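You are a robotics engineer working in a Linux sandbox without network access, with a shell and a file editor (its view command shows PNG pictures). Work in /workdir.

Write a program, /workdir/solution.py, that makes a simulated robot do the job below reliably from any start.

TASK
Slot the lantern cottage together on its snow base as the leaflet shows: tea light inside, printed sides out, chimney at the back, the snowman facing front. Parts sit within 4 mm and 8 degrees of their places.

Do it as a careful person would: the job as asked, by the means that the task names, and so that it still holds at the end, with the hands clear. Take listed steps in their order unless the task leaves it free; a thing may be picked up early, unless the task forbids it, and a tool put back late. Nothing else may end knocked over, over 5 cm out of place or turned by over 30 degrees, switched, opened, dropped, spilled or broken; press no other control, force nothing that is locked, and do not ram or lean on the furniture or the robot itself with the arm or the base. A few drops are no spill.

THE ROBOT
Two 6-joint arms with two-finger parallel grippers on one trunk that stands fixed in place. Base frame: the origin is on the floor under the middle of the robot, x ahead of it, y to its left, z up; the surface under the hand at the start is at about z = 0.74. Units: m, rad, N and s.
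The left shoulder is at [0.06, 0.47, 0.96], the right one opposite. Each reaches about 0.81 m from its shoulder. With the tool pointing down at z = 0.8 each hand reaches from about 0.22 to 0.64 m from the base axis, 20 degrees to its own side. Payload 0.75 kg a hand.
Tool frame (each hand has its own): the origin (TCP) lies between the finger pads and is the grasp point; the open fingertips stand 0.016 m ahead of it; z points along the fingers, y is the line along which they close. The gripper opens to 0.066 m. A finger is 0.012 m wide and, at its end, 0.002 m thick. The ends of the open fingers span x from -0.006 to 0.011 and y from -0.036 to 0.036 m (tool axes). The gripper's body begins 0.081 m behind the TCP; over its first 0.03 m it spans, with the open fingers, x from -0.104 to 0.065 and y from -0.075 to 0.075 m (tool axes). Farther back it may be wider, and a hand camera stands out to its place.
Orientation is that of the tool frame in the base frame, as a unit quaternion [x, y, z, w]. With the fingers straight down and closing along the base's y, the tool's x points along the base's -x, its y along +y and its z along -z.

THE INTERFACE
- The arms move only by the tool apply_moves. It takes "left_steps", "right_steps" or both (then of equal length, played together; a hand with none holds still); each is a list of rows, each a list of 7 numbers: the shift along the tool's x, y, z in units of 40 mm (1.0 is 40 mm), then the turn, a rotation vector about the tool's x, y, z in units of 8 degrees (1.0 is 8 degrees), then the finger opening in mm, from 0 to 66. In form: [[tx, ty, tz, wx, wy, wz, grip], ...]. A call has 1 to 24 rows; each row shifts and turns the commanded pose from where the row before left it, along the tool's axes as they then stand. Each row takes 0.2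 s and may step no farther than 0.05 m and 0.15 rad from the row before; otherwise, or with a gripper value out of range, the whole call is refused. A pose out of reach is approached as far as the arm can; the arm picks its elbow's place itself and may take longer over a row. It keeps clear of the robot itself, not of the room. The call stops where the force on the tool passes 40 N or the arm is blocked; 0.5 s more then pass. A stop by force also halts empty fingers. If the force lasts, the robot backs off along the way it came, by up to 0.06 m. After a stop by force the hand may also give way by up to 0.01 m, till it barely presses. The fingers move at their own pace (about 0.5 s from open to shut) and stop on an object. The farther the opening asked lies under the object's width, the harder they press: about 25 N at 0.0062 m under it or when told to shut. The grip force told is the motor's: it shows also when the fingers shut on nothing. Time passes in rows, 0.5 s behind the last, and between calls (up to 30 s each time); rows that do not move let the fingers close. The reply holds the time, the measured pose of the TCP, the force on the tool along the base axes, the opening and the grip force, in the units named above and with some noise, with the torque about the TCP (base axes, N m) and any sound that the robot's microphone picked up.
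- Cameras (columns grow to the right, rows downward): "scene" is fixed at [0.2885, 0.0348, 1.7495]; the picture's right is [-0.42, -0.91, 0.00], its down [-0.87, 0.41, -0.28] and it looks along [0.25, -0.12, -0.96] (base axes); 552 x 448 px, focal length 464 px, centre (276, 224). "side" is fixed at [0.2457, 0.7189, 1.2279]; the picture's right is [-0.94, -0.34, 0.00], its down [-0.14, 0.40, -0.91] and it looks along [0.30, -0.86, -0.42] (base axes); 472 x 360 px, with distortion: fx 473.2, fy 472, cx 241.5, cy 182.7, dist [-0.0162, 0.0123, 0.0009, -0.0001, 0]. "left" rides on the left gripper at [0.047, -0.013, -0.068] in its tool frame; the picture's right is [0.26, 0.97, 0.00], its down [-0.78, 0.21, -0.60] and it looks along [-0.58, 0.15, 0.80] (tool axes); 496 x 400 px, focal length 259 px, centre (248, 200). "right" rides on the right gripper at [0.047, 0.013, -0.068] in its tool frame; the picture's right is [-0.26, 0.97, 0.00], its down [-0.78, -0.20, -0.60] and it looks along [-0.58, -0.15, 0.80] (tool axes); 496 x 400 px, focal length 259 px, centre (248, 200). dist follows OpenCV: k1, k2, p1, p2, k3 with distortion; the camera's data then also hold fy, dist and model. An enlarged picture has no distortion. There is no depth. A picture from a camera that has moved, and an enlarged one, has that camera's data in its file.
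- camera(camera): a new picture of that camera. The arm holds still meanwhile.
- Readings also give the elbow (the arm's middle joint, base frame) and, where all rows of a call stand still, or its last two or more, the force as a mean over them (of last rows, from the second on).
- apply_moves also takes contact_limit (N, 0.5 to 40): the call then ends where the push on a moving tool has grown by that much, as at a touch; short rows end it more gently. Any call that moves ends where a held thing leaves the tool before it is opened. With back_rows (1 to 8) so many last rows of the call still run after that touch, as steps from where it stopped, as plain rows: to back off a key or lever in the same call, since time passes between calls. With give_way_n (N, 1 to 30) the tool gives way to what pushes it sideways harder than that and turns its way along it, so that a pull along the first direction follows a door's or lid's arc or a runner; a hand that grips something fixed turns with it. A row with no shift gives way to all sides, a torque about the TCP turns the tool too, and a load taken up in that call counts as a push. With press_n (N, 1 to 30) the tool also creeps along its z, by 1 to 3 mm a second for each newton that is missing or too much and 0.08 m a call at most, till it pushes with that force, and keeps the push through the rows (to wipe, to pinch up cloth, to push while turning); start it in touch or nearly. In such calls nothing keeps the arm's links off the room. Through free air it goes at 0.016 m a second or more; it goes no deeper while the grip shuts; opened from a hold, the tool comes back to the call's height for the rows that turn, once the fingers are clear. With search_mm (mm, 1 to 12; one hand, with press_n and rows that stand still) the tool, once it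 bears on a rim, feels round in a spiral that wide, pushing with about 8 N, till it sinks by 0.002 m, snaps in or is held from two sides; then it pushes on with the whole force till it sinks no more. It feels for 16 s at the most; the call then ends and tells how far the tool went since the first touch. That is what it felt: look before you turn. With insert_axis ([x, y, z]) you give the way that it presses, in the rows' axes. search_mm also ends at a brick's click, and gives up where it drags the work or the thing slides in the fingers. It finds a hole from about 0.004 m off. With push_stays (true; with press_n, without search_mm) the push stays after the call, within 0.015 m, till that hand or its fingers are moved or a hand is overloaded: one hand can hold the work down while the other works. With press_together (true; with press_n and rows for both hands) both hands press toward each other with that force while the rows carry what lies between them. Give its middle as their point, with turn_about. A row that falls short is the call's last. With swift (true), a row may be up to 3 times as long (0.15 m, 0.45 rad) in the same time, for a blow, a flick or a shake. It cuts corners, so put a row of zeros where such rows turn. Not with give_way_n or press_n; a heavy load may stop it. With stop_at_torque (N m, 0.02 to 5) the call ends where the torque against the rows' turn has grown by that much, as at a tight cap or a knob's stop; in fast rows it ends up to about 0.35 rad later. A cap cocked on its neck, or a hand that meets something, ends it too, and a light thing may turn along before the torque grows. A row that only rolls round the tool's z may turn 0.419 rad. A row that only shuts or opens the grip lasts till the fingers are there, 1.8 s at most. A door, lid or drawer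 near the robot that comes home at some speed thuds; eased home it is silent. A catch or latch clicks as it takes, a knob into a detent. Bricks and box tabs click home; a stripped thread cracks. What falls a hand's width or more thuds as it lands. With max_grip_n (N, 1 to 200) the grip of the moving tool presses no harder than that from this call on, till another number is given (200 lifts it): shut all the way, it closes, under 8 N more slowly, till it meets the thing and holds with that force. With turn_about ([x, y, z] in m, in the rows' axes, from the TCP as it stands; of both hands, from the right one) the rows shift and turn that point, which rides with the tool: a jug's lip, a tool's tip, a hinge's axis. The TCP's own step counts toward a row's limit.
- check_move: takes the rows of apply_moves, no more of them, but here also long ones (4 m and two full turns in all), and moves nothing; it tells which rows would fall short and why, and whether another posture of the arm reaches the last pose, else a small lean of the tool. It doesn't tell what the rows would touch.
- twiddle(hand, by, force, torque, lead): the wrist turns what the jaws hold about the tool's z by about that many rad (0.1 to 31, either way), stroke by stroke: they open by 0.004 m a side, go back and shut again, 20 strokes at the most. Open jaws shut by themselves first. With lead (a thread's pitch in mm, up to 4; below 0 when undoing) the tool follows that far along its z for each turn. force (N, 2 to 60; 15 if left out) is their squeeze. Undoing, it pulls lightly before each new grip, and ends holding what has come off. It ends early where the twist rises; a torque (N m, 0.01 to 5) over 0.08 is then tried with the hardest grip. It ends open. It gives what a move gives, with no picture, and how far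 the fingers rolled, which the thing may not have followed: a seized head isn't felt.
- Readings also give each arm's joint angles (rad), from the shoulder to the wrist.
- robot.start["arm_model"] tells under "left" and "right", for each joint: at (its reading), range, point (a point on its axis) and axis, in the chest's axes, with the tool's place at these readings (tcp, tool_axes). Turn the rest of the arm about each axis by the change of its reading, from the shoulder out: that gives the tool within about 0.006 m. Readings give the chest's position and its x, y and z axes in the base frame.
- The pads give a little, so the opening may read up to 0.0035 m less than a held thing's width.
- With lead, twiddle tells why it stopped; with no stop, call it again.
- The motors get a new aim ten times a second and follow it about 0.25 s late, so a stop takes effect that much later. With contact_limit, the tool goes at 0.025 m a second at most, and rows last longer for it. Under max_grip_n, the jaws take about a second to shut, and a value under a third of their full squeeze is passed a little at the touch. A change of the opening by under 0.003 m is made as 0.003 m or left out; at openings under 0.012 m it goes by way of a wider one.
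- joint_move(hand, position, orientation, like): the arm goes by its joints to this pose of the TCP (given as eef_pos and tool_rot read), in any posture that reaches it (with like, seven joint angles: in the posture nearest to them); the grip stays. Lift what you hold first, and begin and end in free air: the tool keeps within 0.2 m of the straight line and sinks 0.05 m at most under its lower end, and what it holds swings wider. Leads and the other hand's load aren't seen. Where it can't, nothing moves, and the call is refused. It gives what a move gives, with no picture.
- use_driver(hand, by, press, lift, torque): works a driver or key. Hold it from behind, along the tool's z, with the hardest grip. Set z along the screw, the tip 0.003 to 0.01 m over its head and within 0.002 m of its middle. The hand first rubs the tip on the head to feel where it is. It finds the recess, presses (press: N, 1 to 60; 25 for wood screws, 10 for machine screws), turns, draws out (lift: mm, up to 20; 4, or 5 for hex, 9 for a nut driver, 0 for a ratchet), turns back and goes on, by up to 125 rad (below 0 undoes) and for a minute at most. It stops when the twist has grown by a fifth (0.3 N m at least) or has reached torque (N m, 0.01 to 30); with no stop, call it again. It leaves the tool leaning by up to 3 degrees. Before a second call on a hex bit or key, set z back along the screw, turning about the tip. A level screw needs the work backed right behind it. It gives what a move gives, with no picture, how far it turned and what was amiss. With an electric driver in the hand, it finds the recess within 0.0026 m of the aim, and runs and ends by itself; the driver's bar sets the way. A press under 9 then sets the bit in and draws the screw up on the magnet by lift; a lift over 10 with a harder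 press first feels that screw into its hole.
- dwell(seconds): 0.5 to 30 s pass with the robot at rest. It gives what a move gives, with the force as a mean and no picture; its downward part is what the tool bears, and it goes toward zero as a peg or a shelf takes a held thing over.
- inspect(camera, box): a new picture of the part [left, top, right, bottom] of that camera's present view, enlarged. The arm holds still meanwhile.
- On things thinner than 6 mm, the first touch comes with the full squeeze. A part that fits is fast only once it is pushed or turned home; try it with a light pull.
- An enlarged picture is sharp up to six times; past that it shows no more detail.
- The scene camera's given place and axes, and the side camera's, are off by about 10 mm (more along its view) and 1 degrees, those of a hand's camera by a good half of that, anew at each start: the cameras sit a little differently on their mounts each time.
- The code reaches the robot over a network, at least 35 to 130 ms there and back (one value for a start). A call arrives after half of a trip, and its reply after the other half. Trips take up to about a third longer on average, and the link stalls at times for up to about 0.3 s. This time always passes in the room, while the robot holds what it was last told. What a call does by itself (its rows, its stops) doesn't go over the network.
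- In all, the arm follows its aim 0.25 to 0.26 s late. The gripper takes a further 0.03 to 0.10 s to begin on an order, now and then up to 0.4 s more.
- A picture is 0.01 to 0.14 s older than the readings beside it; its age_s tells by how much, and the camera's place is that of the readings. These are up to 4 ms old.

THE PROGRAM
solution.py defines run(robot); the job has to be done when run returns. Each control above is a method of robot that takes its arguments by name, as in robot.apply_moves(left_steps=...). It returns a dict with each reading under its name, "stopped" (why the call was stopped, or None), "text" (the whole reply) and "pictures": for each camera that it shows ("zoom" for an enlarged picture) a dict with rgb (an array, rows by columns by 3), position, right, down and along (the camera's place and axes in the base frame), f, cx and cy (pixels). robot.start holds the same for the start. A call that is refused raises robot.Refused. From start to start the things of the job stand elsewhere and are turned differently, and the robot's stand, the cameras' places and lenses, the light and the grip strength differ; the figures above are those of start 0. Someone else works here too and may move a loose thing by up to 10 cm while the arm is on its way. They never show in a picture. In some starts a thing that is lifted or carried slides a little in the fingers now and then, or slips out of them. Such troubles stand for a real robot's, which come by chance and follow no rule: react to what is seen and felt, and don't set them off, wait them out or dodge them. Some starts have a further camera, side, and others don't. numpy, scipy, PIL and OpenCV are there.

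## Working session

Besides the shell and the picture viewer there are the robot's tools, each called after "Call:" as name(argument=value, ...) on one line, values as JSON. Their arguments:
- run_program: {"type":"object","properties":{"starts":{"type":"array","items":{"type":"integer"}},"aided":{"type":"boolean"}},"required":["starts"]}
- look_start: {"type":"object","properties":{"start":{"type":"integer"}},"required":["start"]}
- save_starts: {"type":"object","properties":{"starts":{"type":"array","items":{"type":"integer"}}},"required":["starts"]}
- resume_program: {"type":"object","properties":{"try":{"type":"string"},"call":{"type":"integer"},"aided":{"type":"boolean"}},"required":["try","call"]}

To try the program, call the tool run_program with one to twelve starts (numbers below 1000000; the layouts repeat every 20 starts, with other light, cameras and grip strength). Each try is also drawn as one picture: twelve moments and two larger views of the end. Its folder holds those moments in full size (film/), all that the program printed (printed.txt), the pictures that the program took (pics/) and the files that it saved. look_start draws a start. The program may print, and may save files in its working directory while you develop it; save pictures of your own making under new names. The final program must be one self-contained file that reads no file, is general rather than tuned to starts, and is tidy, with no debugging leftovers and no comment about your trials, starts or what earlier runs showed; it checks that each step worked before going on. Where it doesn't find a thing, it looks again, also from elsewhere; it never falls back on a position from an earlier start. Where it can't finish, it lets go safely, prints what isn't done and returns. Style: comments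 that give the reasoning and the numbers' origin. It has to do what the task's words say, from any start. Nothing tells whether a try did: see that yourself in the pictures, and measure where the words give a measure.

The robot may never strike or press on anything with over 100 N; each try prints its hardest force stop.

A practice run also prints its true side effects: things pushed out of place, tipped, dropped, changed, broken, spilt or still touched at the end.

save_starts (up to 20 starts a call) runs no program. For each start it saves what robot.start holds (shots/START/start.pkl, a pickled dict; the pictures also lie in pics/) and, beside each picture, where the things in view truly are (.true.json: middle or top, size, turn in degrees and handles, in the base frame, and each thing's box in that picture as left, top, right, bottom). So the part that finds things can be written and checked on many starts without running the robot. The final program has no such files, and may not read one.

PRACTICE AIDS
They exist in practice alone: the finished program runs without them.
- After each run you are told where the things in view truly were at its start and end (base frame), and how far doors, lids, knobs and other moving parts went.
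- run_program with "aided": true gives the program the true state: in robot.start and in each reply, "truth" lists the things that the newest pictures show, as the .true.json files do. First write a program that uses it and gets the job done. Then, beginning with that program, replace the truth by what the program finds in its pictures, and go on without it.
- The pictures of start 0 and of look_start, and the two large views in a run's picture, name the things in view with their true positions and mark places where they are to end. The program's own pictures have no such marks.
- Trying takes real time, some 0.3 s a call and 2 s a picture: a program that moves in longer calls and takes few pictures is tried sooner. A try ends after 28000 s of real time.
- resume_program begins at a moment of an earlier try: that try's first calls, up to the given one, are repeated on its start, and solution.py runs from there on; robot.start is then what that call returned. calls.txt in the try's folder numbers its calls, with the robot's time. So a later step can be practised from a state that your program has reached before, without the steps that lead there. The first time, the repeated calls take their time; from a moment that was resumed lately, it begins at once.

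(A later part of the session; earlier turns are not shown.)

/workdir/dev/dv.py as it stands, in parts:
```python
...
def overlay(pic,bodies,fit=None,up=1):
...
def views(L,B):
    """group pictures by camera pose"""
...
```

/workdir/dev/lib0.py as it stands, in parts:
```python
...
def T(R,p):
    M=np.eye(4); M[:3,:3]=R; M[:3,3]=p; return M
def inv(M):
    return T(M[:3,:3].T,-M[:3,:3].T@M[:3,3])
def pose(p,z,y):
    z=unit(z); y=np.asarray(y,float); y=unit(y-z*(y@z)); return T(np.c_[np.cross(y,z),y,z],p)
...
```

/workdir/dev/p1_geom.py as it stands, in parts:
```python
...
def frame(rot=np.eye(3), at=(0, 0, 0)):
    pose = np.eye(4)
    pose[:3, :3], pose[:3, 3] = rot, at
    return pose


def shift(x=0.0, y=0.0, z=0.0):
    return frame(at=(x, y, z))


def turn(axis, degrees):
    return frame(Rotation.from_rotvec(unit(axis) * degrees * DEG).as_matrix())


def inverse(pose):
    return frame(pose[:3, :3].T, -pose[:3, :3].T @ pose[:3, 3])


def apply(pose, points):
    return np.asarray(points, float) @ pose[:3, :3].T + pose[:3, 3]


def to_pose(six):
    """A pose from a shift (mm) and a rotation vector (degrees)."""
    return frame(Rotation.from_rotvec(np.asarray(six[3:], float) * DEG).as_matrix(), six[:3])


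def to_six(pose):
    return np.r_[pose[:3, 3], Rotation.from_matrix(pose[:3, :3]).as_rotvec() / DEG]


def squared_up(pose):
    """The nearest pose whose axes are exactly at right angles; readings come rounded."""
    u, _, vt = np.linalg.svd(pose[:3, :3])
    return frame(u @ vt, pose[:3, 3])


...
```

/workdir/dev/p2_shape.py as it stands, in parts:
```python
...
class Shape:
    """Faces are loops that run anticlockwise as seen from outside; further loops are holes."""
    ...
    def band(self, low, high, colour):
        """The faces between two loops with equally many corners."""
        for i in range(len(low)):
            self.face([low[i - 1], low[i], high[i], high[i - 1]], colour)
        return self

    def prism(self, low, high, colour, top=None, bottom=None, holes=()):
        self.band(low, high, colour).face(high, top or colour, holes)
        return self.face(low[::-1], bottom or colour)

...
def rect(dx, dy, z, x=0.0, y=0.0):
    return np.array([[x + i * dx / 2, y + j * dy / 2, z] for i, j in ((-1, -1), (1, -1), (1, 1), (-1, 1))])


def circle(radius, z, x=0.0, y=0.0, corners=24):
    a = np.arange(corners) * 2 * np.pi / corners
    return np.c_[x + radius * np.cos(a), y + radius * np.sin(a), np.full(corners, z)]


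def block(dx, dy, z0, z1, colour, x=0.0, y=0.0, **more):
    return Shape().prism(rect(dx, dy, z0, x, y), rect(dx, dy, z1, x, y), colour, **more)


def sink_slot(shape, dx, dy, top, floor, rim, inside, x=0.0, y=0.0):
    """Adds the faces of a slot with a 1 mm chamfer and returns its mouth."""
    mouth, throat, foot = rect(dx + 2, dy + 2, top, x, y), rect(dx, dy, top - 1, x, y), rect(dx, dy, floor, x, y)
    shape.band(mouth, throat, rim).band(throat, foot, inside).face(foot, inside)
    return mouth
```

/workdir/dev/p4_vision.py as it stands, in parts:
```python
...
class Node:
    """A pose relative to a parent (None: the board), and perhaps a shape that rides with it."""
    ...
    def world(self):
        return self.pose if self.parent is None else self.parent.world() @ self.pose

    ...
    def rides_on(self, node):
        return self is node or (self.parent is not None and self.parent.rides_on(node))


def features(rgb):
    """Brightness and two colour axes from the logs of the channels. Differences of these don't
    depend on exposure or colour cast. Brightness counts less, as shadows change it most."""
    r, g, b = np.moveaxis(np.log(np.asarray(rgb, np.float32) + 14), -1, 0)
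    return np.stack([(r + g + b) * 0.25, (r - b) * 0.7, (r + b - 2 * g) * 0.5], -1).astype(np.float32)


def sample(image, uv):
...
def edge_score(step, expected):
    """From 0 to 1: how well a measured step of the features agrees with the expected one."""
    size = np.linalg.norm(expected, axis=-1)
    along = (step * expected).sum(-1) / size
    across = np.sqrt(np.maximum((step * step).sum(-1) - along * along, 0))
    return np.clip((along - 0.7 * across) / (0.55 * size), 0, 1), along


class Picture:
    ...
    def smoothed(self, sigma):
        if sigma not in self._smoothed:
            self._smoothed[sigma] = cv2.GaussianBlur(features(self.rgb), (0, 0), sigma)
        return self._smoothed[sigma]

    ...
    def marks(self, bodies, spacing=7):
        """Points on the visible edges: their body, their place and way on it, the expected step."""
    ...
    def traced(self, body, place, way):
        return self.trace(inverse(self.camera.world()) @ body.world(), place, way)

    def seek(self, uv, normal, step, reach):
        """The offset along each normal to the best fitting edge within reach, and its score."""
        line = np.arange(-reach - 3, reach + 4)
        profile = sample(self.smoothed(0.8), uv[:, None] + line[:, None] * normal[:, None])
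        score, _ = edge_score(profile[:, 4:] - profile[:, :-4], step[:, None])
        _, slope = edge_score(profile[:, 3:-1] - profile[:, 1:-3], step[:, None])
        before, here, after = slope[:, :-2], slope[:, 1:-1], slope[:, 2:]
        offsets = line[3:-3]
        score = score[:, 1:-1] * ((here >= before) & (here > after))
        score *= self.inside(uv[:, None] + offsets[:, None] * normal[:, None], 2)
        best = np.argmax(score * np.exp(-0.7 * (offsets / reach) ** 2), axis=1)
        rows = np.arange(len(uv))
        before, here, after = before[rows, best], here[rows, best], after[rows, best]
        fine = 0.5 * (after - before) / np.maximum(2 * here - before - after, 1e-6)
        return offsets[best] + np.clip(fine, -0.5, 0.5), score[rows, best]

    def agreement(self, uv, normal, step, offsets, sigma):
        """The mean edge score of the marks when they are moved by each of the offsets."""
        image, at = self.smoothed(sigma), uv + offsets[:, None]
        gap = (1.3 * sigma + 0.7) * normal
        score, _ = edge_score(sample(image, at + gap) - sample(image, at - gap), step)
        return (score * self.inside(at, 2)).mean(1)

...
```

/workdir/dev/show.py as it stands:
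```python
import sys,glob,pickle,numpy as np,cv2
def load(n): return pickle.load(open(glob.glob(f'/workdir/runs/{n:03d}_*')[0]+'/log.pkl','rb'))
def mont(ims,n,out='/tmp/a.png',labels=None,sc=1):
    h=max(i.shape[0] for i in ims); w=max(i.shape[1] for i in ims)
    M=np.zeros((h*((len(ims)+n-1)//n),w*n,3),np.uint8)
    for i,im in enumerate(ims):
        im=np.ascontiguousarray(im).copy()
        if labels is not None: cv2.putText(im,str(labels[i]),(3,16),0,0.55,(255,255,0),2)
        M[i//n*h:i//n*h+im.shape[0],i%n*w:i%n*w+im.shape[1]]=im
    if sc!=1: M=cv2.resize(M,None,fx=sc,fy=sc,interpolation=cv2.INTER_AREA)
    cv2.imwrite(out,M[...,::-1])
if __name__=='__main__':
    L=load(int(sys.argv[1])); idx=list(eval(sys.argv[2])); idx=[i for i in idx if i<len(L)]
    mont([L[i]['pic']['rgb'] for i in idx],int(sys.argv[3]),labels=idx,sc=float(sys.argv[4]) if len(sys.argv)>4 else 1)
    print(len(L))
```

View /tmp/a.png

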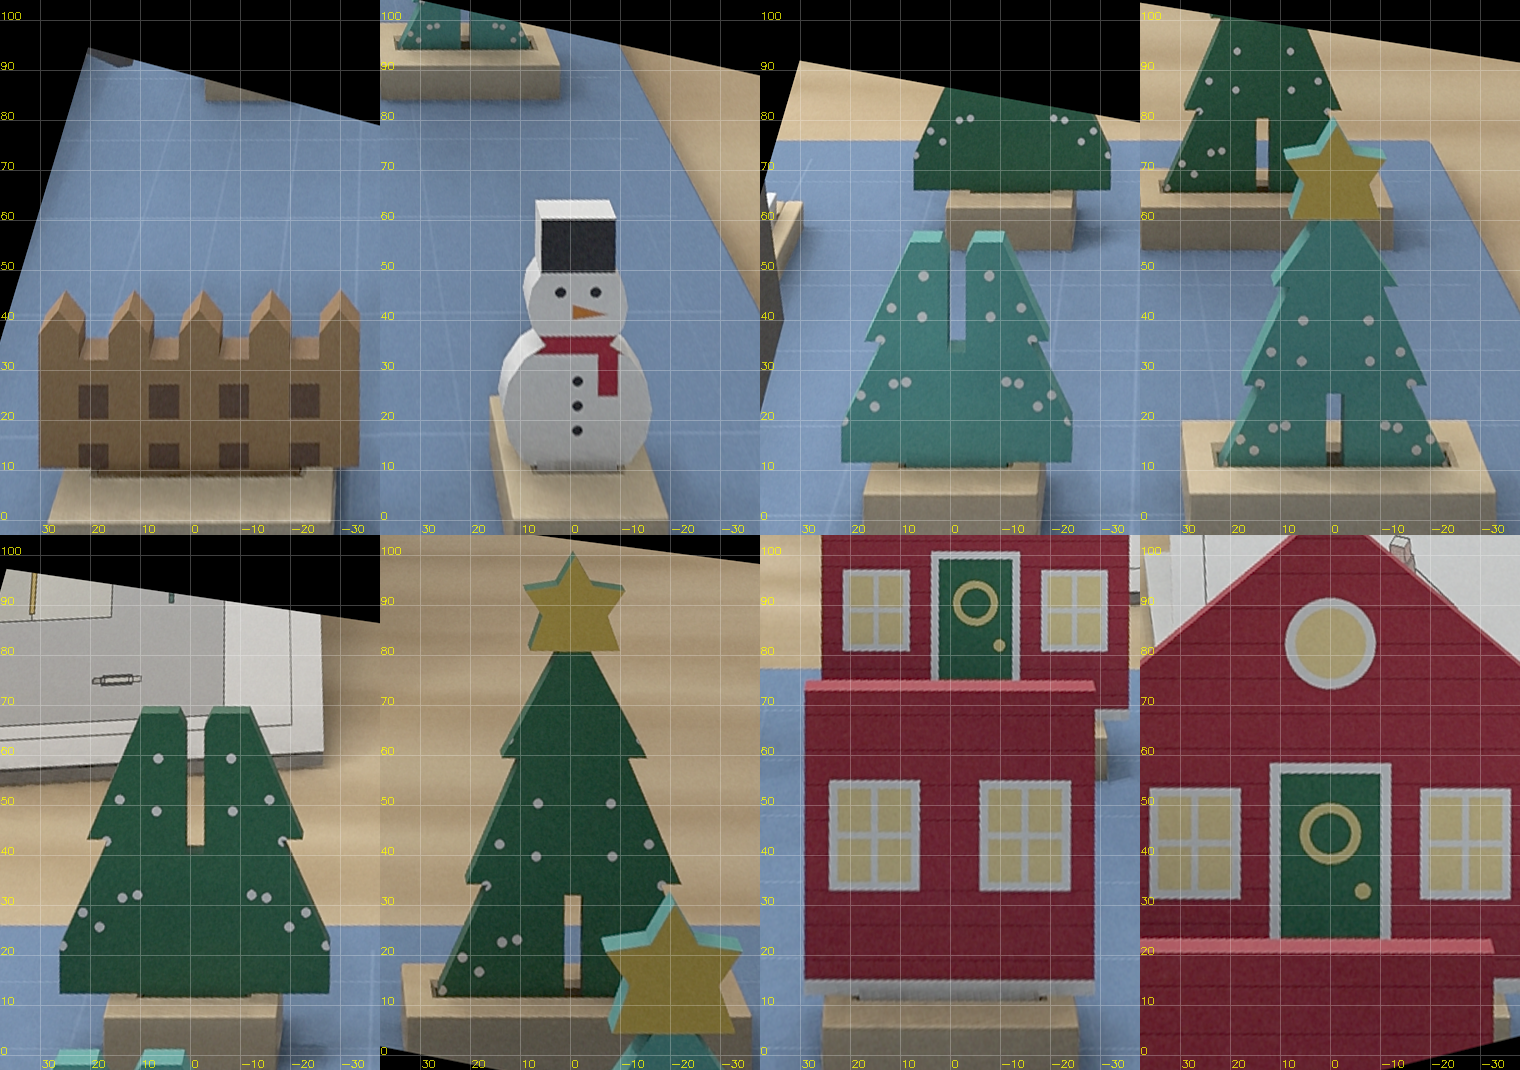

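Call:
run_program(starts=[1])

```text
start 1: the program ran to its end; ended at 64 s after 74 calls; force stops 0; side effects: none; picture: runs/009_start1/film.png
truly, at the start (base frame, m): back gable middle [0.5, 0.245, 0.807], turned -90.0 degrees; door gable middle [0.5, 0.14, 0.807], turned -90.0 degrees; side wall middle [0.42, 0.245, 0.788], turned -90.0 degrees; side wall middle [0.42, 0.15, 0.788], turned -90.0 degrees; tall fir foot middle [0.5, -0.225, 0.786], turned -90.0 degrees; tall fir top middle [0.5, -0.32, 0.801], turned -90.0 degrees; short fir foot middle [0.42, -0.225, 0.78], turned -90.0 degrees; short fir top middle [0.42, -0.32, 0.791], turned -90.0 degrees; picket fence middle [0.33, -0.23, 0.774], turned -90.0 degrees; snowman middle [0.33, -0.32, 0.783], turned -90.0 degrees; battery tea light middle [0.302, 0.137, 0.767], turned -130.0 degrees; snowy roof middle [0.32, 0.23, 0.78], turned -90.0 degrees; chimney middle [0.317, -0.126, 0.764], turned 28.0 degrees; snow base middle [0.42, -0.04, 0.759], turned -90.0 degrees; blue project board middle [0.4, -0.04, 0.751], turned -90.0 degrees; leaflet middle [0.697, -0.025, 0.873], turned -84.0 degrees
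truly, at the end (base frame, m): back gable middle [0.5, 0.245, 0.807], turned -90.0 degrees; door gable middle [0.5, 0.14, 0.807], turned -90.0 degrees; side wall middle [0.42, 0.245, 0.788], turned -90.0 degrees; side wall middle [0.42, 0.15, 0.788], turned -90.0 degrees; tall fir foot middle [0.5, -0.225, 0.786], turned -90.0 degrees; tall fir top middle [0.5, -0.32, 0.801], turned -90.0 degrees; short fir foot middle [0.42, -0.225, 0.78], turned -90.0 degrees; short fir top middle [0.42, -0.32, 0.791], turned -90.0 degrees; picket fence middle [0.33, -0.23, 0.774], turned -90.0 degrees; snowman middle [0.33, -0.32, 0.783], turned -90.0 degrees; battery tea light middle [0.302, 0.137, 0.767], turned -130.0 degrees; snowy roof middle [0.32, 0.23, 0.78], turned -90.0 degrees; chimney middle [0.317, -0.126, 0.764], turned 28.0 degrees; snow base middle [0.42, -0.04, 0.759], turned -90.0 degrees; blue project board middle [0.4, -0.04, 0.751], turned -90.0 degrees; leaflet middle [0.697, -0.025, 0.873], turned -84.0 degrees
138, 0.0, 0.326, 0.138, 1.784, 0.937] open 0.0502 
left t 37.9 at [0.3911, -0.0003, 0.8675] err [ 1.1 -0.3 57.5] [ -0.1 -20.2  -0.3] F [0.5, -0.8, -0.1] q [0.911, 1.136, 0.0, 0.326, 0.136, 1.784, 0.935] open 0.035 
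left t 39.8 at [0.3911, -0.0002, 0.8675] err [ 1.1 -0.2 57.5] [ -0.1 -20.2  -0.3] F [-0.1, -0.3, -0.1] q [0.911, 1.136, 0.0, 0.326, 0.136, 1.784, 0.935] open 0.035 
left t 41.1 at [0.3913, -0.0012, 0.872] err [ 1.3 -1.2 62. ] [  0.3 -20.4  -0.1] F [-5.8, 7.1, 0.0] q [0.911, 1.141, 0.0, 0.3, 0.14, 1.798, 0.937] open 0.0201 
left t 43.0 at [0.3916, -0.0013, 0.8725] err [ 1.6 -1.3 62.5] [  0.2 -20.4   0.1] F [-4.0, 5.0, 1.4] q [0.911, 1.161, 0.0, 0.262, 0.14, 1.819, 0.937] open 0.0201 
left t 43.9 at [0.3916, -0.001, 0.8725] err [ 1.6 -1.  62.5] [  0.1 -20.4   0. ] F [-2.2, 3.1, 0.8] q [0.911, 1.161, 0.0, 0.26, 0.138, 1.82, 0.937] open 0.0099 
left t 45.8 at [0.3916, -0.001, 0.8724] err [ 1.6 -1.  62.4] [  0.1 -20.4   0. ] F [-2.3, 3.5, 1.6] q [0.911, 1.162, 0.0, 0.26, 0.138, 1.82, 0.937] open 0.0099 
left t 46.7 at [0.3918, -0.0009, 0.8724] err [ 1.8 -0.9 62.4] [ -0.  -20.4   0.1] F [-1.7, 4.4, 1.7] q [0.911, 1.173, 0.0, 0.239, 0.138, 1.833, 0.937] open 0.0 
left t 48.6 at [0.3918, -0.001, 0.8725] err [ 1.8 -1.  62.5] [  0.1 -20.4   0.3] F [-1.8, 2.6, 0.8] q [0.911, 1.173, 0.0, 0.237, 0.138, 1.833, 0.937] open 0.0 
left t 50.3 at [0.3587, -0.0026, 0.9454] err [-31.3  -2.6  45.4] [ -0.6 -19.5   0.2] F [6.8, -12.6, 1.3] q [1.115, 0.653, 0.0, 1.014, -0.316, 1.34, 1.164] open 0.066 
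left t 53.0 at [0.241, 0.3996, 1.0189] err [-59.   -0.4  18.9] [  0.7 -21.   -0.3] F [3.1, -0.4, 2.2] q [0.559, -0.789, 0.0, 2.388, -0.192, 1.229, 0.6] open 0.066 
right t 55.0 at [0.3587, -0.2023, 0.9696] err [-1.3 -2.3 -0.4] [0.5 0.2 0. ] F [-4.9, -2.6, 0.8] q [0.335, 0.122, 0.0, 1.993, 1.005, 1.157, -0.042] open 0.0653 
left t 57.2 at [0.3696, 0.1242, 0.9502] err [-30.4   4.2  60.2] [  0.2 -20.1  -0.1] F [-3.4, 6.4, -2.1] q [0.962, 0.269, 0.0, 1.627, -0.325, 1.061, 1.096] open 0.03 
left t 59.3 at [0.3707, 0.1219, 0.9507] err [-29.3   1.9  60.7] [-14.2 -14.4  -0.5] F [-1.4, 3.4, -0.4] q [0.963, 0.276, 0.0, 1.614, -0.33, 1.066, 0.319] open 0.03 
left t 61.4 at [0.3709, 0.1216, 0.9509] err [-29.1   1.6  60.9] [-20.3  -0.2  -0.8] F [-2.0, 3.4, -0.3] q [0.963, 0.276, 0.0, 1.614, -0.332, 1.066, -0.461] open 0.03 
left t 63.5 at [0.3705, 0.1219, 0.9508] err [-29.5   1.9  60.8] [-14.2  14.2  -0.5] F [-2.9, 3.6, 0.4] q [0.965, 0.276, 0.0, 1.614, -0.33, 1.07, -1.251] open 0.03
```

```bash
cd /workdir; python3 dev/show.py 9 "[0,2,3,4,6,7,17,19,21]" 3
```

```text
24
```

View /tmp/a.png

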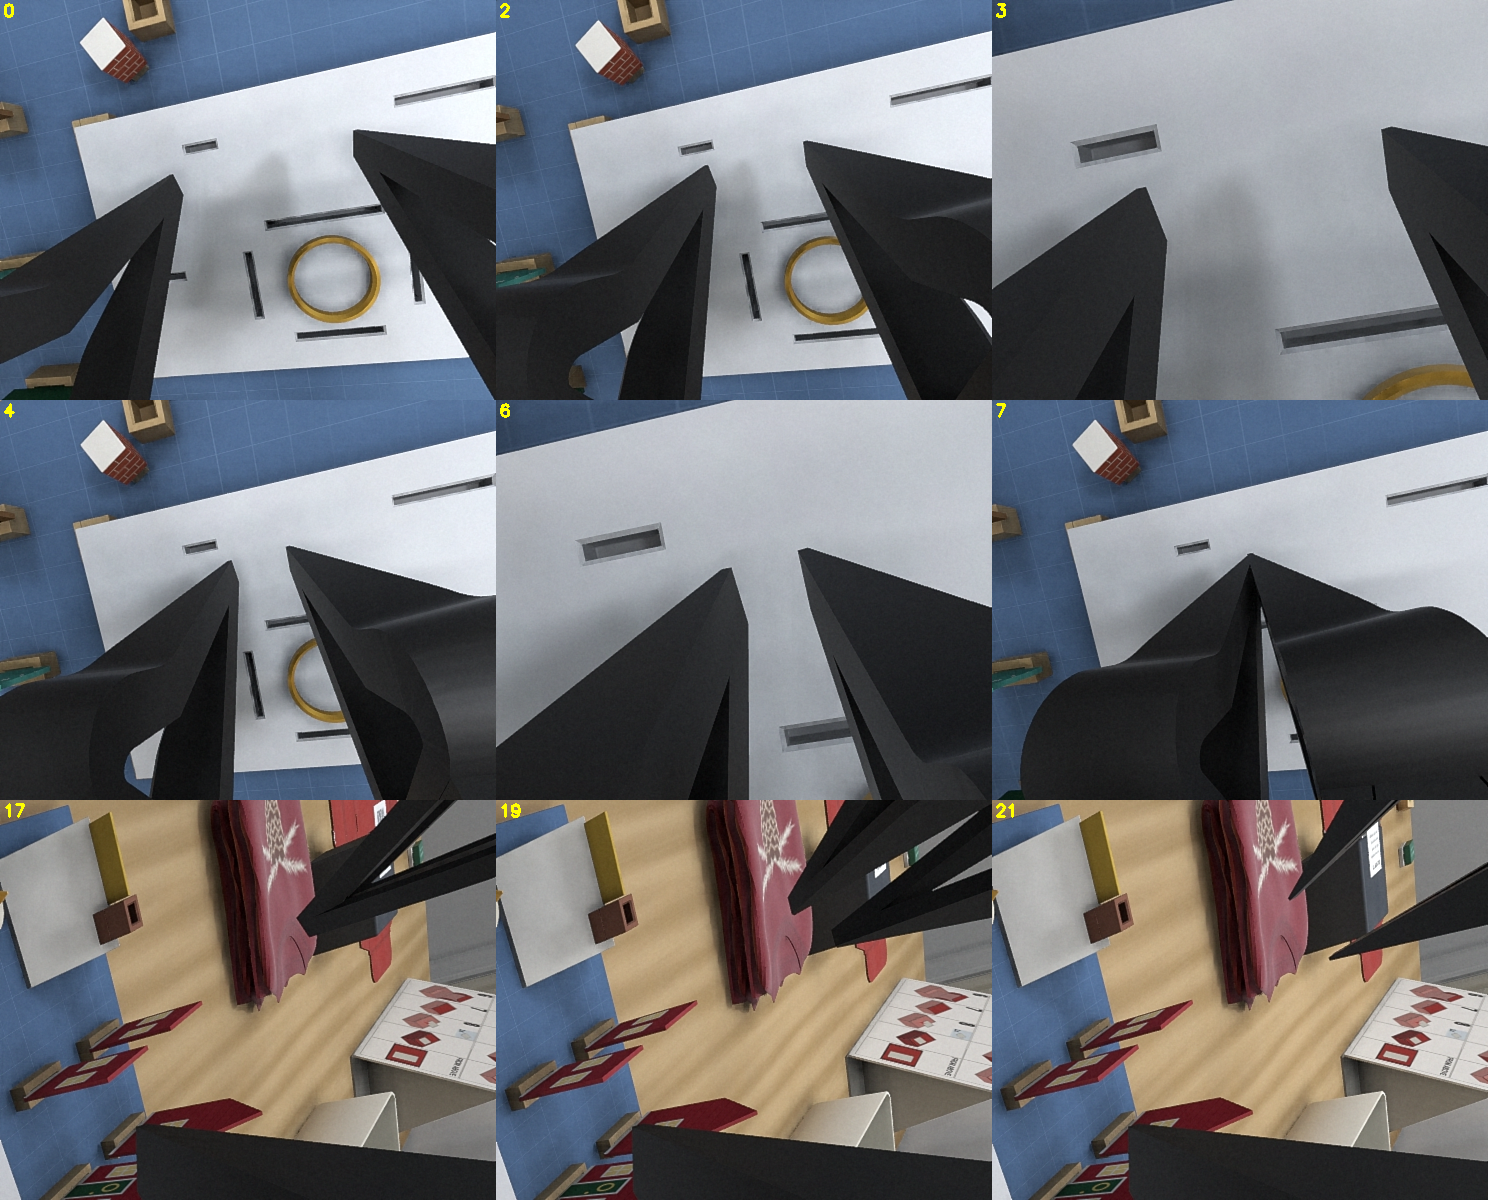

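```bash
cd /workdir; cat > dev/pm.py <<'E'
P=dict(ringR=22,ringr=19,ringch=1.2,ringH=6,slotw=3.8,slotl=0.8,baseH=12,rackx=14,racky=15,rackH=13,cbt=5,cbl=22,cbh=7,cbg=0.3,
 eave=62,apex=96,wallH=60,crk=22,crh=11.5,
 t_v=8,t_z1=30.3,t_c=21.6,t_n=17.6,t_top=11,t_slit=27.5,s_v=8,s_z1=23.7,s_c=18.4,s_n=14.9,s_top=9.4,s_slit=21.5,slit=3.8,
 T_v=8,T_z1=31,T_c=21.6,T_n=17.6,T_z2=56.5,T_c2=14.5,T_n2=11,T_neck=3.5,T_zs=78,T_slit=29,S_v=8,S_z1=25,S_c=18.4,S_n=14.9,S_z2=44.5,S_c2=12.5,S_n2=9.5,S_slit=23,
 st1=9,st2=6.5,st2z=8,st3=10,st3z=11.5,st4=3,st4z=12.3,
 f_sh=26,f_gap=21.5,f_w=8.5,
 m1=10,m2=14,m2z=5,m3=15,m3z=12,m4=12.5,m4z=20,m5=7,m5z=25.5,m6=10,m6z=30,m7=9.5,m7z=36,m8=7.5,m8z=39,
 fx0=-5.5,ft=1.5,fX0=-14,fX1=22,fT=14,fT0=14,fy=0)
def mirrored(half):
    half=list(half); return half+[(-y,z) for y,z in half[::-1] if y]
def plate(half,tab,front,back,rim):
    half=([(tab/2,-9),(tab/2,0)] if tab else [])+list(half)
    o=np.array(mirrored(half),float)
    return Shape().prism(np.c_[np.full(len(o),-1.5),o],np.c_[np.full(len(o),1.5),o],rim,top=back,bottom=front)
def shapes(p):
    q=type('P',(),p); S={}
    S['gable']=lambda tab: plate([(42,0),(42,q.eave),(0,q.apex)],tab,RED,TAN,RED)
    s=Shape(); holes=[]
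    for x,y,yaw,tab in SLOTS.values():
        dx,dy=(q.slotw,tab+q.slotl) if yaw%180==0 else (tab+q.slotl,q.slotw)
        holes.append(sink_slot(s,dx,dy,q.baseH,2,(185,185,188),DARK,x,y))
    s.prism(rect(150,244,0),rect(150,244,q.baseH),WHITE,holes=holes)
    ring=[circle(r,z+q.baseH,25) for r,z in ((q.ringR,0),(q.ringR,q.ringH),(q.ringr+q.ringch,q.ringH),(q.ringr,q.ringH-q.ringch),(q.ringr,0))]
    for a,b in zip(ring,ring[1:]): s.band(a,b,GOLD)
    out={'base':s}
    b=block(280,680,-10,0,BLUE,x=-20)
    for i in(-1,1):
        for j in(-1,1):
            X,Y=75+q.cbg,122+q.cbg
            b.add(block(q.cbt,q.cbl,0,q.cbh,TAN,i*(X+q.cbt/2),j*(Y+q.cbt-q.cbl/2))).add(block(q.cbl-q.cbt,q.cbt,0,q.cbh,TAN,i*(X-(q.cbl-q.cbt)/2),j*(Y+q.cbt/2)))
    for n,(x,y,tab) in RACKS.items():
        h=sink_slot(b,q.slotw,tab+q.slotl,q.rackH,3,TAN,(90,70,48),x,y)
        b.prism(rect(q.rackx,tab+q.racky,0,x,y),rect(q.rackx,tab+q.racky,q.rackH,x,y),TAN,holes=[h])
    h=sink_slot(b,q.crh,q.crh,q.rackH,3,TAN,(90,70,48),-125,-70); b.prism(rect(q.crk,q.crk,0,-125,-70),rect(q.crk,q.crk,q.rackH,-125,-70),TAN,holes=[h])
    out['board']=b
    out['door gable']=S['gable'](56); out['back gable']=S['gable'](44)
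    out['left wall']=out['right wall']=plate([(29,0),(29,3),(29,q.wallH)],36,RED,TAN,RED)
    w=q.slit/2
    out['tall fir foot']=plate([(27,0),(27,q.t_v),(q.t_n,q.t_z1),(q.t_c,q.t_z1),(q.t_top,55),(w+1,55),(w,54),(w,q.t_slit)],20,GREEN,GREEN,GREEN)
    out['short fir foot']=plate([(23,0),(23,q.s_v),(q.s_n,q.s_z1),(q.s_c,q.s_z1),(q.s_top,43),(w+1,43),(w,42),(w,q.s_slit)],20,TEAL,TEAL,TEAL)
    for n,k,hw,H,c in(('tall fir top','T',27,97,GREEN),('short fir top','S',23,77,TEAL)):
        g=lambda a:p[k+'_'+a]; zs=H-97+q.T_zs
        s=plate([(w,g('slit')),(w,1),(w+1,0),(hw,0),(hw,g('v')),(g('n'),g('z1')),(g('c'),g('z1')),(g('n2'),g('z2')),(g('c2'),g('z2')),(q.T_neck,zs)],0,c,c,c)
        out[n]=s.add(plate([(q.st1,zs),(q.st2,zs+q.st2z),(q.st3,zs+q.st3z),(q.st4,zs+q.st4z),(0,H)],0,(190,160,40),(190,160,40),c))
    pts=[(32,0)]; d=(64-q.f_w)/4
    for k in(2,1,0):
        c=k*d
        pts+=([(c+q.f_w/2,q.f_gap)] if k<2 else [])+[(c+q.f_w/2,q.f_sh),(c,31)]+([(c-q.f_w/2,q.f_sh),(c-q.f_w/2,q.f_gap)] if k else [])
    out['fence']=plate(pts,40,BROWN,TAN,BROWN)
    out['snowman']=plate([(q.m1,0),(q.m2,q.m2z),(q.m3,q.m3z),(q.m4,q.m4z),(q.m5,q.m5z),(q.m6,q.m6z),(q.m7,q.m7z),(q.m8,q.m8z),(q.m8,49)],16,WHITE,TAN,WHITE)
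    for n,sg in(('f+',1),('f-',-1)):
        lo=np.array([[q.fX0,0,-30],[q.fX1,0,-30],[q.fX1,q.fT,-30],[q.fX0,q.fT0,-30]],float); hi=np.array([[q.fx0,0,16],[-q.fx0,0,16],[-q.fx0,q.ft,16],[q.fx0,q.ft,16]],float)
        lo[:,1]+=q.fy; hi[:,1]+=q.fy
        if sg<0: lo=(lo*[1,-1,1])[::-1]; hi=(hi*[1,-1,1])[::-1]
        out[n]=Shape().prism(lo,hi,BLACK)
    return out
RACKS={'back gable':(80,285,44),'door gable':(80,180,56),'left wall':(0,285,36),'right wall':(0,190,36),'tall fir foot':(80,-185,20),'tall fir top':(80,-280,54),'short fir foot':(0,-185,20),'short fir top':(0,-280,46),'fence':(-90,-190,40),'snowman':(-90,-280,16)}
def alledges(s): return np.array([(a,b) for ls in s.loops for l in ls for a,b in zip(l,np.roll(l,1,0))])
def refine(P,names,shapes,pics,bodiesof,free,prior,reach,sig=1.5):
    """joint Gauss-Newton over shape parameters and poses; bodiesof(pic) lists the nodes, node.name keys the shapes"""
    S=shapes(P); M=[]; E={n:alledges(s) for n,s in S.items()}
    dE=[]
    for n in names:
        S2=shapes({**P,n:P[n]+0.01}); dE.append({k:(alledges(s)-E[k])/0.01 for k,s in S2.items()})
    free=list(free.items()); N=len(names); size=N+6*len(free)
    A=[];b=[];W=[]
    for pic in pics:
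        bodies=bodiesof(pic)
        for x in bodies: x.shape=S.get(x.name,x.shape)
        for body,place,way,step in pic.marks(bodies,5):
            pts,uv,nrm=pic.traced(body,place,way); off,sc=pic.seek(uv,nrm,step,reach)
            slope=pic.f/pts[:,2:]*np.c_[nrm,-(nrm*pts[:,:2]/pts[:,2:]).sum(1)]
            rows=np.zeros((len(uv),size))
            if body.name in E:
                e=E[body.name]; d=e[:,1]-e[:,0]; t=np.clip(((place[:,None]-e[:,0])*d).sum(-1)/(d*d).sum(-1),0,1)
                i=np.linalg.norm(e[:,0]+t[...,None]*d-place[:,None],axis=-1).argmin(1); t=t[np.arange(len(i)),i][:,None]
                push=slope@(inverse(body.world())@pic.camera.world())[:3,:3].T
                for k in range(N): rows[:,k]=(push*(dE[k][body.name][i,0]*(1-t)+dE[k][body.name][i,1]*t)).sum(1)
            for k,(node,_) in enumerate(free):
                sign=int(body.rides_on(node))-int(pic.camera.rides_on(node))
                if sign:
                    tn=inverse(node.world())@pic.camera.world(); push=slope@tn[:3,:3].T
                    rows[:,N+6*k:N+6*k+6]=sign*np.c_[push,np.cross(apply(tn,pts),push)*DEG]
            A.append(rows); b.append(off); W.append(sc)
    A=np.vstack(A); b=np.concatenate(b); W=np.concatenate(W); x=np.zeros(size)
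    K=np.r_[np.full(N,1/sig**2),np.concatenate([1/np.array(s,float)**2 for _,s in free])]
    x0=np.r_[np.zeros(N),np.concatenate([to_six(inverse(n.pose)@prior.get(n,n.pose)) for n,_ in free])]
    for width in np.geomspace(1.5*reach,max(1.6,.5*reach),6):
        w=W*np.maximum(1-((b-A@x)/width)**2,0)**2/1.5**2
        H=A.T@(A*w[:,None])+np.diag(K); x=np.linalg.solve(H,A.T@(w*b)+K*x0)
    for k,n in enumerate(names): P[n]+=x[k]
    for k,(n,_) in enumerate(free): n.pose=n.pose@to_pose(x[N+6*k:N+6*k+6])
    print('reach',reach,'inliers %.2f'%np.mean((abs(b-A@x)<1.5)&(W>.25)),'rms %.2f'%np.sqrt(np.sum(w*(b-A@x)**2)/w.sum()))
    return dict(zip(names,np.sqrt(np.diag(np.linalg.inv(H)))[:N]))
EYE={'left':squared_up(frame(np.array([[0.26,0.97,0],[-0.78,0.21,-0.6],[-0.58,0.15,0.8]]).T,[47,-13,-68])),
     'right':squared_up(frame(np.array([[-0.26,0.97,0],[-0.78,-0.2,-0.6],[-0.58,-0.15,0.8]]).T,[47,13,-68]))}
E
cat > /tmp/t.py <<'E'
exec(open('/workdir/dev/dv.py').read()); exec(open('/workdir/dev/pm.py').read())
L=load(8); B=shift(420,-40,750)
S=shapes(P)
base=Node(name='base',shape=S['base']); bodies=[base,Node(name='board',shape=S['board'])]+[Node(shift(x,y,3 if 'top' in n else 13),name=n,shape=S[n]) for n,(x,y,t) in RACKS.items()]
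cams,pics=views(L,B)
for c,p in zip(cams,pickle.load(open('/tmp/c8.pkl','rb'))):
    c.pose=p
    Fit(c.pics[:1],bodies,{c:[10,10,10,3,3,3]},(8,5,3),{c:c.read})
    Fit(c.pics,bodies,{c:[10,10,10,3,3,3]},(12,8,5),{c:c.read})
names=[n for n in P if not n.startswith(('fx','ft','fX','fT','fy','rackH'))]
free={c:[20,20,20,5,5,5] for c in cams}; prior={c:c.read for c in cams}
for b in [base]+bodies[2:]: free[b]=[.3,.3,.05,.1,1.5 if b is not base else .01,.3]; prior[b]=b.pose.copy()
for r in (10,8,6,4,3,3): sd=refine(P,names,shapes,pics,lambda p:bodies,free,prior,r)
print(' '.join(f'{n}={P[n]:.2f}({sd[n]:.2f})' for n in names))
for b in [base]+bodies[2:]: print(b.name,to_six(inverse(prior[b])@b.pose))
for c in cams: print(pics.index(c.pics[0]),c.name,to_six(inverse(c.read)@c.pose))
pickle.dump([c.pose for c in cams],open('/tmp/c8b.pkl','wb')); pickle.dump(P,open('dev/P.pkl','wb'))
mont([overlay(pics[i],bodies) for i in (7,11,12,14,15,26,33,34,36)],3)
E
time python3 /tmp/t.py
```

```text
reach 10 inliers 0.81 rms 0.68
reach 8 inliers 0.82 rms 0.60
reach 6 inliers 0.82 rms 0.52
reach 4 inliers 0.82 rms 0.42
reach 3 inliers 0.81 rms 0.37
reach 3 inliers 0.81 rms 0.37
ringR=22.32(0.03) ringr=19.18(0.04) ringch=0.36(0.06) ringH=4.66(0.10) slotw=3.46(0.02) slotl=0.61(0.09) baseH=14.62(0.09) rackx=15.56(0.04) racky=13.79(0.05) cbt=4.63(0.14) cbl=22.61(0.12) cbh=8.71(0.15) cbg=0.66(0.13) eave=61.24(0.12) apex=96.78(0.14) wallH=59.95(0.15) crk=19.87(0.06) crh=11.89(0.06) t_v=8.91(0.30) t_z1=31.06(0.17) t_c=21.45(0.12) t_n=17.19(0.17) t_top=11.30(0.12) t_slit=28.01(0.33) s_v=6.98(0.58) s_z1=24.30(0.24) s_c=18.31(0.14) s_n=14.47(0.30) s_top=9.81(0.13) s_slit=21.84(1.31) slit=3.86(0.06) T_v=10.00(0.39) T_z1=32.00(0.17) T_c=21.46(0.11) T_n=17.10(0.20) T_z2=57.34(0.17) T_c2=14.46(0.11) T_n2=10.63(0.13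) T_neck=3.12(0.12) T_zs=78.63(0.08) T_slit=29.77(0.25) S_v=8.41(0.44) S_z1=25.34(0.28) S_c=18.37(0.16) S_n=14.80(0.25) S_z2=45.24(0.23) S_c2=12.48(0.19) S_n2=9.33(0.20) S_slit=23.72(0.34) st1=9.05(0.10) st2=6.53(0.08) st2z=7.20(0.17) st3=10.03(0.08) st3z=12.21(0.10) st4=3.76(0.14) st4z=13.15(0.12) f_sh=26.75(0.21) f_gap=21.59(0.16) f_w=7.89(0.11) m1=10.84(0.51) m2=13.93(0.41) m2z=4.62(0.98) m3=15.12(0.16) m3z=10.57(0.70) m4=13.77(0.24) m4z=17.08(0.53) m5=7.60(0.38) m5z=24.27(0.55) m6=10.06(0.16) m6z=30.25(0.65) m7=9.46(0.25) m7z=35.23(0.76) m8=7.62(0.08) m8z=37.82(0.71)
base [ 0.09  0.03  0.02 -0.06  0.    0.01]
back gable [ 0.83  0.35  0.05  0.   -0.51  0.07]
door gable [ 0.68  0.03 -0.01 -0.04 -0.41 -0.21]
left wall [ 0.37  0.43  0.   -0.01  0.08  0.03]
right wall [ 0.35  0.04  0.   -0.    0.11 -0.03]
tall fir foot [-0.03 -0.07 -0.02 -0.02 -0.12 -0.05]
tall fir top [-0.03 -0.05  0.01 -0.    0.05  0.07]
short fir foot [-0.03  0.04 -0.01 -0.05  0.17  0.05]
short fir top [-0.17 -0.02  0.01 -0.07  0.21  0.1 ]
fence [-0.21  0.01 -0.   -0.03  0.6  -0.02]
snowman [ 0.08 -0.03  0.02 -0.02 -0.18 -0.07]
0 scene [ 4.1   9.66 18.8  -0.25  0.96  1.02]
4 right [-8.63  1.27 -0.63 -0.2   0.59 -2.69]
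6 right [-10.1   -0.84  -1.77   0.47   0.92  -2.67]
8 right [-10.47  -0.1   -3.36   1.18   1.88  -1.98]
10 right [-10.57   2.41   0.48  -0.25   0.93  -2.94]
17 right [-8.36  2.33 -1.96  0.56  0.7  -2.67]
21 right [-10.11   0.16  -2.84   1.02   2.33  -1.73]
25 right [-11.49   1.22  -1.62   0.85   1.16  -2.63]
27 left [-5.18 -4.57 -1.99 -2.84 -1.8   0.7 ]
29 left [-6.64  5.38  2.87 -0.2   0.3   2.67]
31 left [-6.85 -1.25 -4.86 -2.07 -3.76  1.25]
38 left [-6.07 -1.1   1.25 -2.48 -0.82  1.55]
42 left [-1.74  6.12  2.12  0.49 -0.37  2.92]
46 left [-1.15  4.25  1.27  0.74 -1.59  3.23]
real	0m57.005s
user	0m53.927s
sys	0m6.323s
```

View /tmp/a.png

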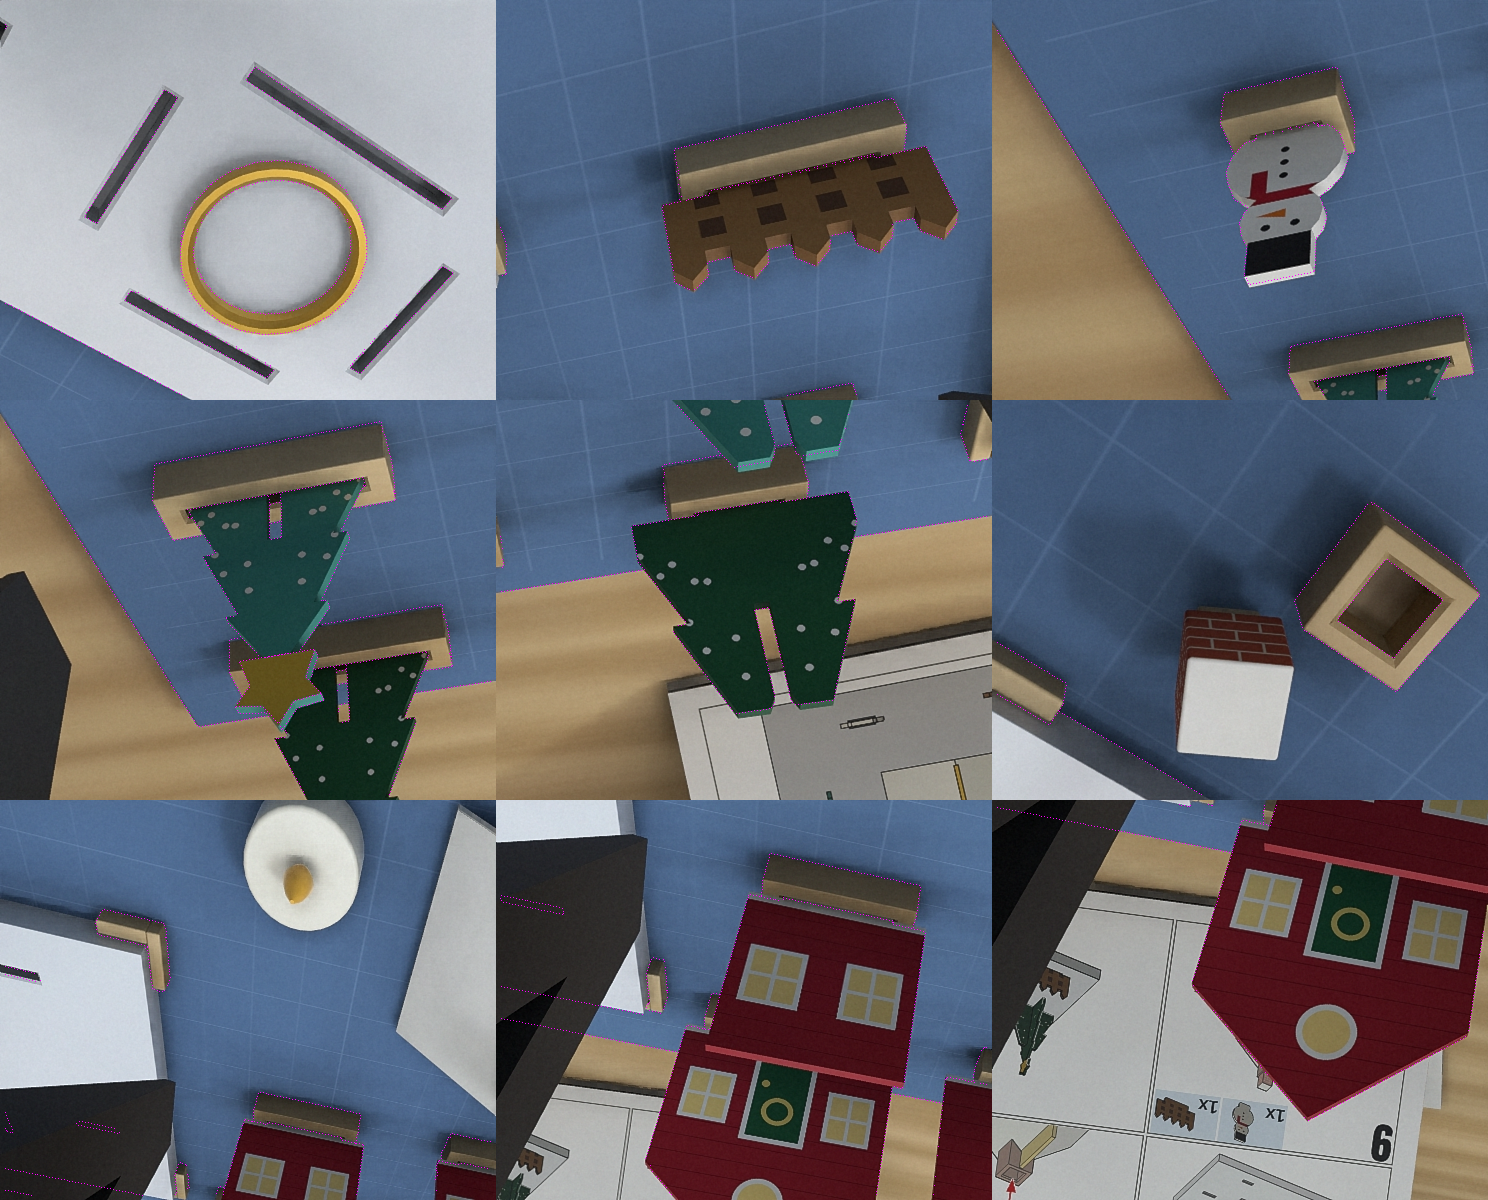

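```bash
cd /workdir; python3 - <<'E'
s=open('dev/p4_vision.py').read()
s=s.replace('''        profile = sample(self.smoothed(0.8), uv[:, None] + line[:, None] * normal[:, None])
        score, _ = edge_score(profile[:, 4:] - profile[:, :-4], step[:, None])
        _, slope = edge_score(profile[:, 3:-1] - profile[:, 1:-3], step[:, None])
''','''        colours = sample(self.smoothed(0.8), uv[:, None] + line[:, None] * normal[:, None])
        profile = features(colours)
        score = edge_score(profile[:, 4:] - profile[:, :-4], step[:, None])
        slope = np.linalg.norm(colours[:, 3:-1] - colours[:, 1:-3], axis=-1)  # logs would shift its peak
''')
s=s.replace("cv2.GaussianBlur(features(self.rgb), (0, 0), sigma)","cv2.GaussianBlur(self.rgb.astype(np.float32), (0, 0), sigma)")
s=s.replace("    return np.clip((along - 0.7 * across) / (0.55 * size), 0, 1), along","    return np.clip((along - 0.7 * across) / (0.55 * size), 0, 1)")
s=s.replace("image, at = self.smoothed(sigma), uv","image, at = features(self.smoothed(sigma)), uv")
s=s.replace("score, _ = edge_score(sample(image","score = edge_score(sample(image")
open('dev/p4_vision.py','w').write(s)
s=open('dev/pm.py').read()
s=s.replace("[(tab/2,-9),(tab/2,0)]","[(tab/2,-10),(tab/2,0)]").replace("q.t_top,55),(w+1,55),(w,54)","q.t_top,54),(w+1,54),(w,53)").replace("q.s_top,43),(w+1,43),(w,42)","q.s_top,42),(w+1,42),(w,41)").replace("(c,31)","(c,30)").replace("(q.m8,49)","(q.m8,48)")
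s=s.replace("    return out\nRACKS","""    def across(pts,x0,x1,c,**k):
        o=np.array(pts,float); return Shape().prism(np.c_[np.full(len(o),x0),o],np.c_[np.full(len(o),x1),o],c,**k)
    r=across(mirrored([(0,q.r_ia),(q.r_iw,0),(50,q.r_oz),(0,q.r_oa)]),-40,40,WHITE)
    r.add(block(q.fin1-q.fin0,q.fint,q.r_oa-3,q.finz,GOLD,(q.fin0+q.fin1)/2))
    h=sink_slot(r,q.sokh,q.sokh,q.sokz,48,BRICK,(80,45,35),q.sokx)
    r.prism(rect(q.sok,q.sok,34,q.sokx),rect(q.sok,q.sok,q.sokz,q.sokx),BRICK,holes=[h])
    out['roof']=r
    t=Shape().prism(circle(18,0),circle(18,q.teaH),(225,222,210))
    rings=[circle(a,z,corners=8) for a,z in((q.fl0,q.teaH),(q.fl1,q.fl1z),(q.fl2,q.fl2z),(.5,34))]
    for a,b in zip(rings,rings[1:]): t.band(a,b,(215,150,50))
    out['tea light']=t
    out['chimney']=block(q.chw,q.chw,0,29-q.chp,(150,70,55),top=WHITE).add(block(11,11,-q.chp,0,TAN))
    return out
BRICK=(160,105,88)
RACKS""")
open('dev/pm.py','w').write(s)
E
cat > /tmp/t.py <<'E'
exec(open('/workdir/dev/dv.py').read()); exec(open('/workdir/dev/pm.py').read())
P=pickle.load(open('dev/P.pkl','rb'))
for k in 'eave apex wallH t_v t_z1 t_slit s_v s_z1 s_slit f_sh f_gap m2z m3z m4z m5z m6z m7z m8z'.split(): P[k]-=1
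P.update(baseH=14,ringH=4,r_ia=40,r_iw=48,r_oz=2.3,r_oa=44,fin0=-36,fin1=14,fint=3,finz=58,sokh=12,sokz=60,sokx=24,sok=20,teaH=17,fl0=3,fl1=4.5,fl1z=23,fl2=3,fl2z=30,chw=16,chp=10)
L=load(8); B=shift(420,-40,750)
S=shapes(P)
base=Node(name='base',shape=S['base']); bodies=[base,Node(name='board',shape=S['board'])]+[Node(shift(x,y,3 if 'top' in n else 14),name=n,shape=S[n]) for n,(x,y,t) in RACKS.items()]
loose=[Node(shift(-100,270,0),name='roof'),Node(shift(-118,177,0),name='tea light'),Node(shift(-103,-86,10)@turn(Z_AXIS,28),name='chimney')]
for b in loose: b.shape=S[b.name]
cams,pics=views(L,B)
for c,p in zip(cams,pickle.load(open('/tmp/c8b.pkl','rb'))): c.pose=p
names=[n for n in P if not n.startswith(('fx','ft','fX','fT','fy','rackH'))]
free={c:[20,20,20,5,5,5] for c in cams}; prior={c:c.read for c in cams}
for b in [base]+bodies[2:]: free[b]=[.3,.3,.05,.1,1.5 if b is not base else .01,.3]; prior[b]=b.pose.copy()
for b in loose: free[b]=[.5,.5,.01,.01,.01,1]; prior[b]=b.pose.copy()
bodies+=loose
for r in (20,14,10,6,4,3,3): sd=refine(P,names,shapes,pics,lambda p:bodies,free,prior,r)
print(' '.join(f'{n}={P[n]:.2f}' + ('?' if sd[n]>.5 else '') for n in names))
for b in [base]+bodies[2:]: print(b.name,to_six(inverse(prior[b])@b.pose))
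pickle.dump([c.pose for c in cams],open('/tmp/c8c.pkl','wb')); pickle.dump(P,open('dev/P2.pkl','wb'))
S=shapes(P)
for b in bodies: b.shape=S[b.name]
mont([overlay(pics[i],bodies) for i in (32,39,43,47,48,26)],3)
E
time python3 /tmp/t.py
```

```text
reach 20 inliers 0.79 rms 0.90
reach 14 inliers 0.80 rms 0.76
reach 10 inliers 0.80 rms 0.63
reach 6 inliers 0.81 rms 0.49
reach 4 inliers 0.80 rms 0.39
reach 3 inliers 0.80 rms 0.33
reach 3 inliers 0.80 rms 0.33
ringR=22.38 ringr=19.09 ringch=0.40 ringH=4.78 slotw=3.50 slotl=0.72 baseH=14.59 rackx=15.58 racky=13.72 cbt=4.26 cbl=22.48 cbh=8.36 cbg=1.02 eave=60.44 apex=95.90 wallH=59.25 crk=19.80 crh=11.92 t_v=8.53 t_z1=30.03 t_c=21.55 t_n=17.31 t_top=11.38 t_slit=27.21 s_v=6.11? s_z1=23.42 s_c=18.34 s_n=14.54 s_top=9.86 s_slit=20.64? slit=3.71 T_v=10.32 T_z1=31.96 T_c=21.57 T_n=17.23 T_z2=57.38 T_c2=14.55 T_n2=10.75 T_neck=3.15 T_zs=78.85 T_slit=29.73 S_v=8.73 S_z1=25.41 S_c=18.46 S_n=14.88 S_z2=45.38 S_c2=12.55 S_n2=9.36 S_slit=23.79 st1=9.07 st2=6.55 st2z=7.13 st3=10.06 st3z=12.17 st4=3.81 st4z=13.11 f_sh=26.18 f_gap=20.91 f_w=7.96 m1=11.23? m2=13.92 m2z=3.79? m3=15.09 m3z=9.93? m4=13.78 m4z=16.20? m5=7.79 m5z=23.23? m6=10.07 m6z=29.87? m7=9.40 m7z=34.27? m8=7.60 m8z=36.51? r_ia=41.91 r_iw=49.84 r_oz=4.25 r_oa=45.71 fin0=-35.96 fin1=12.96 fint=2.70 finz=59.64 sokh=11.69 sokz=59.88 sokx=24.11 sok=19.80 teaH=17.09 fl0=2.50 fl1=4.71 fl1z=21.85 fl2=3.53 fl2z=27.87? chw=15.92 chp=9.69
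base [ 0.08 -0.05  0.03 -0.07  0.    0.02]
back gable [ 0.53  0.22  0.04 -0.02 -0.39  0.07]
door gable [ 0.48  0.04 -0.01 -0.02 -0.39 -0.15]
left wall [ 0.28  0.26  0.01 -0.   -0.16  0.04]
right wall [ 0.29  0.02  0.    0.02 -0.17  0.  ]
tall fir foot [-0.38 -0.08 -0.03 -0.04  0.53  0.04]
tall fir top [ 0.01 -0.06 -0.01 -0.03  0.01  0.03]
short fir foot [-0.15  0.01 -0.01 -0.07  0.35  0.14]
short fir top [-0.12 -0.01  0.02 -0.07  0.17  0.08]
fence [-0.19  0.    0.01 -0.01  0.61 -0.  ]
snowman [ 0.11  0.01  0.02 -0.03 -0.35 -0.05]
roof [-0.13  0.17  0.   -0.    0.   -0.01]
tea light [-0.22 -0.07  0.    0.    0.   -0.12]
chimney [-0.2  -0.12 -0.   -0.    0.    0.25]
real	1m19.765s
user	1m17.043s
sys	0m7.659s
```

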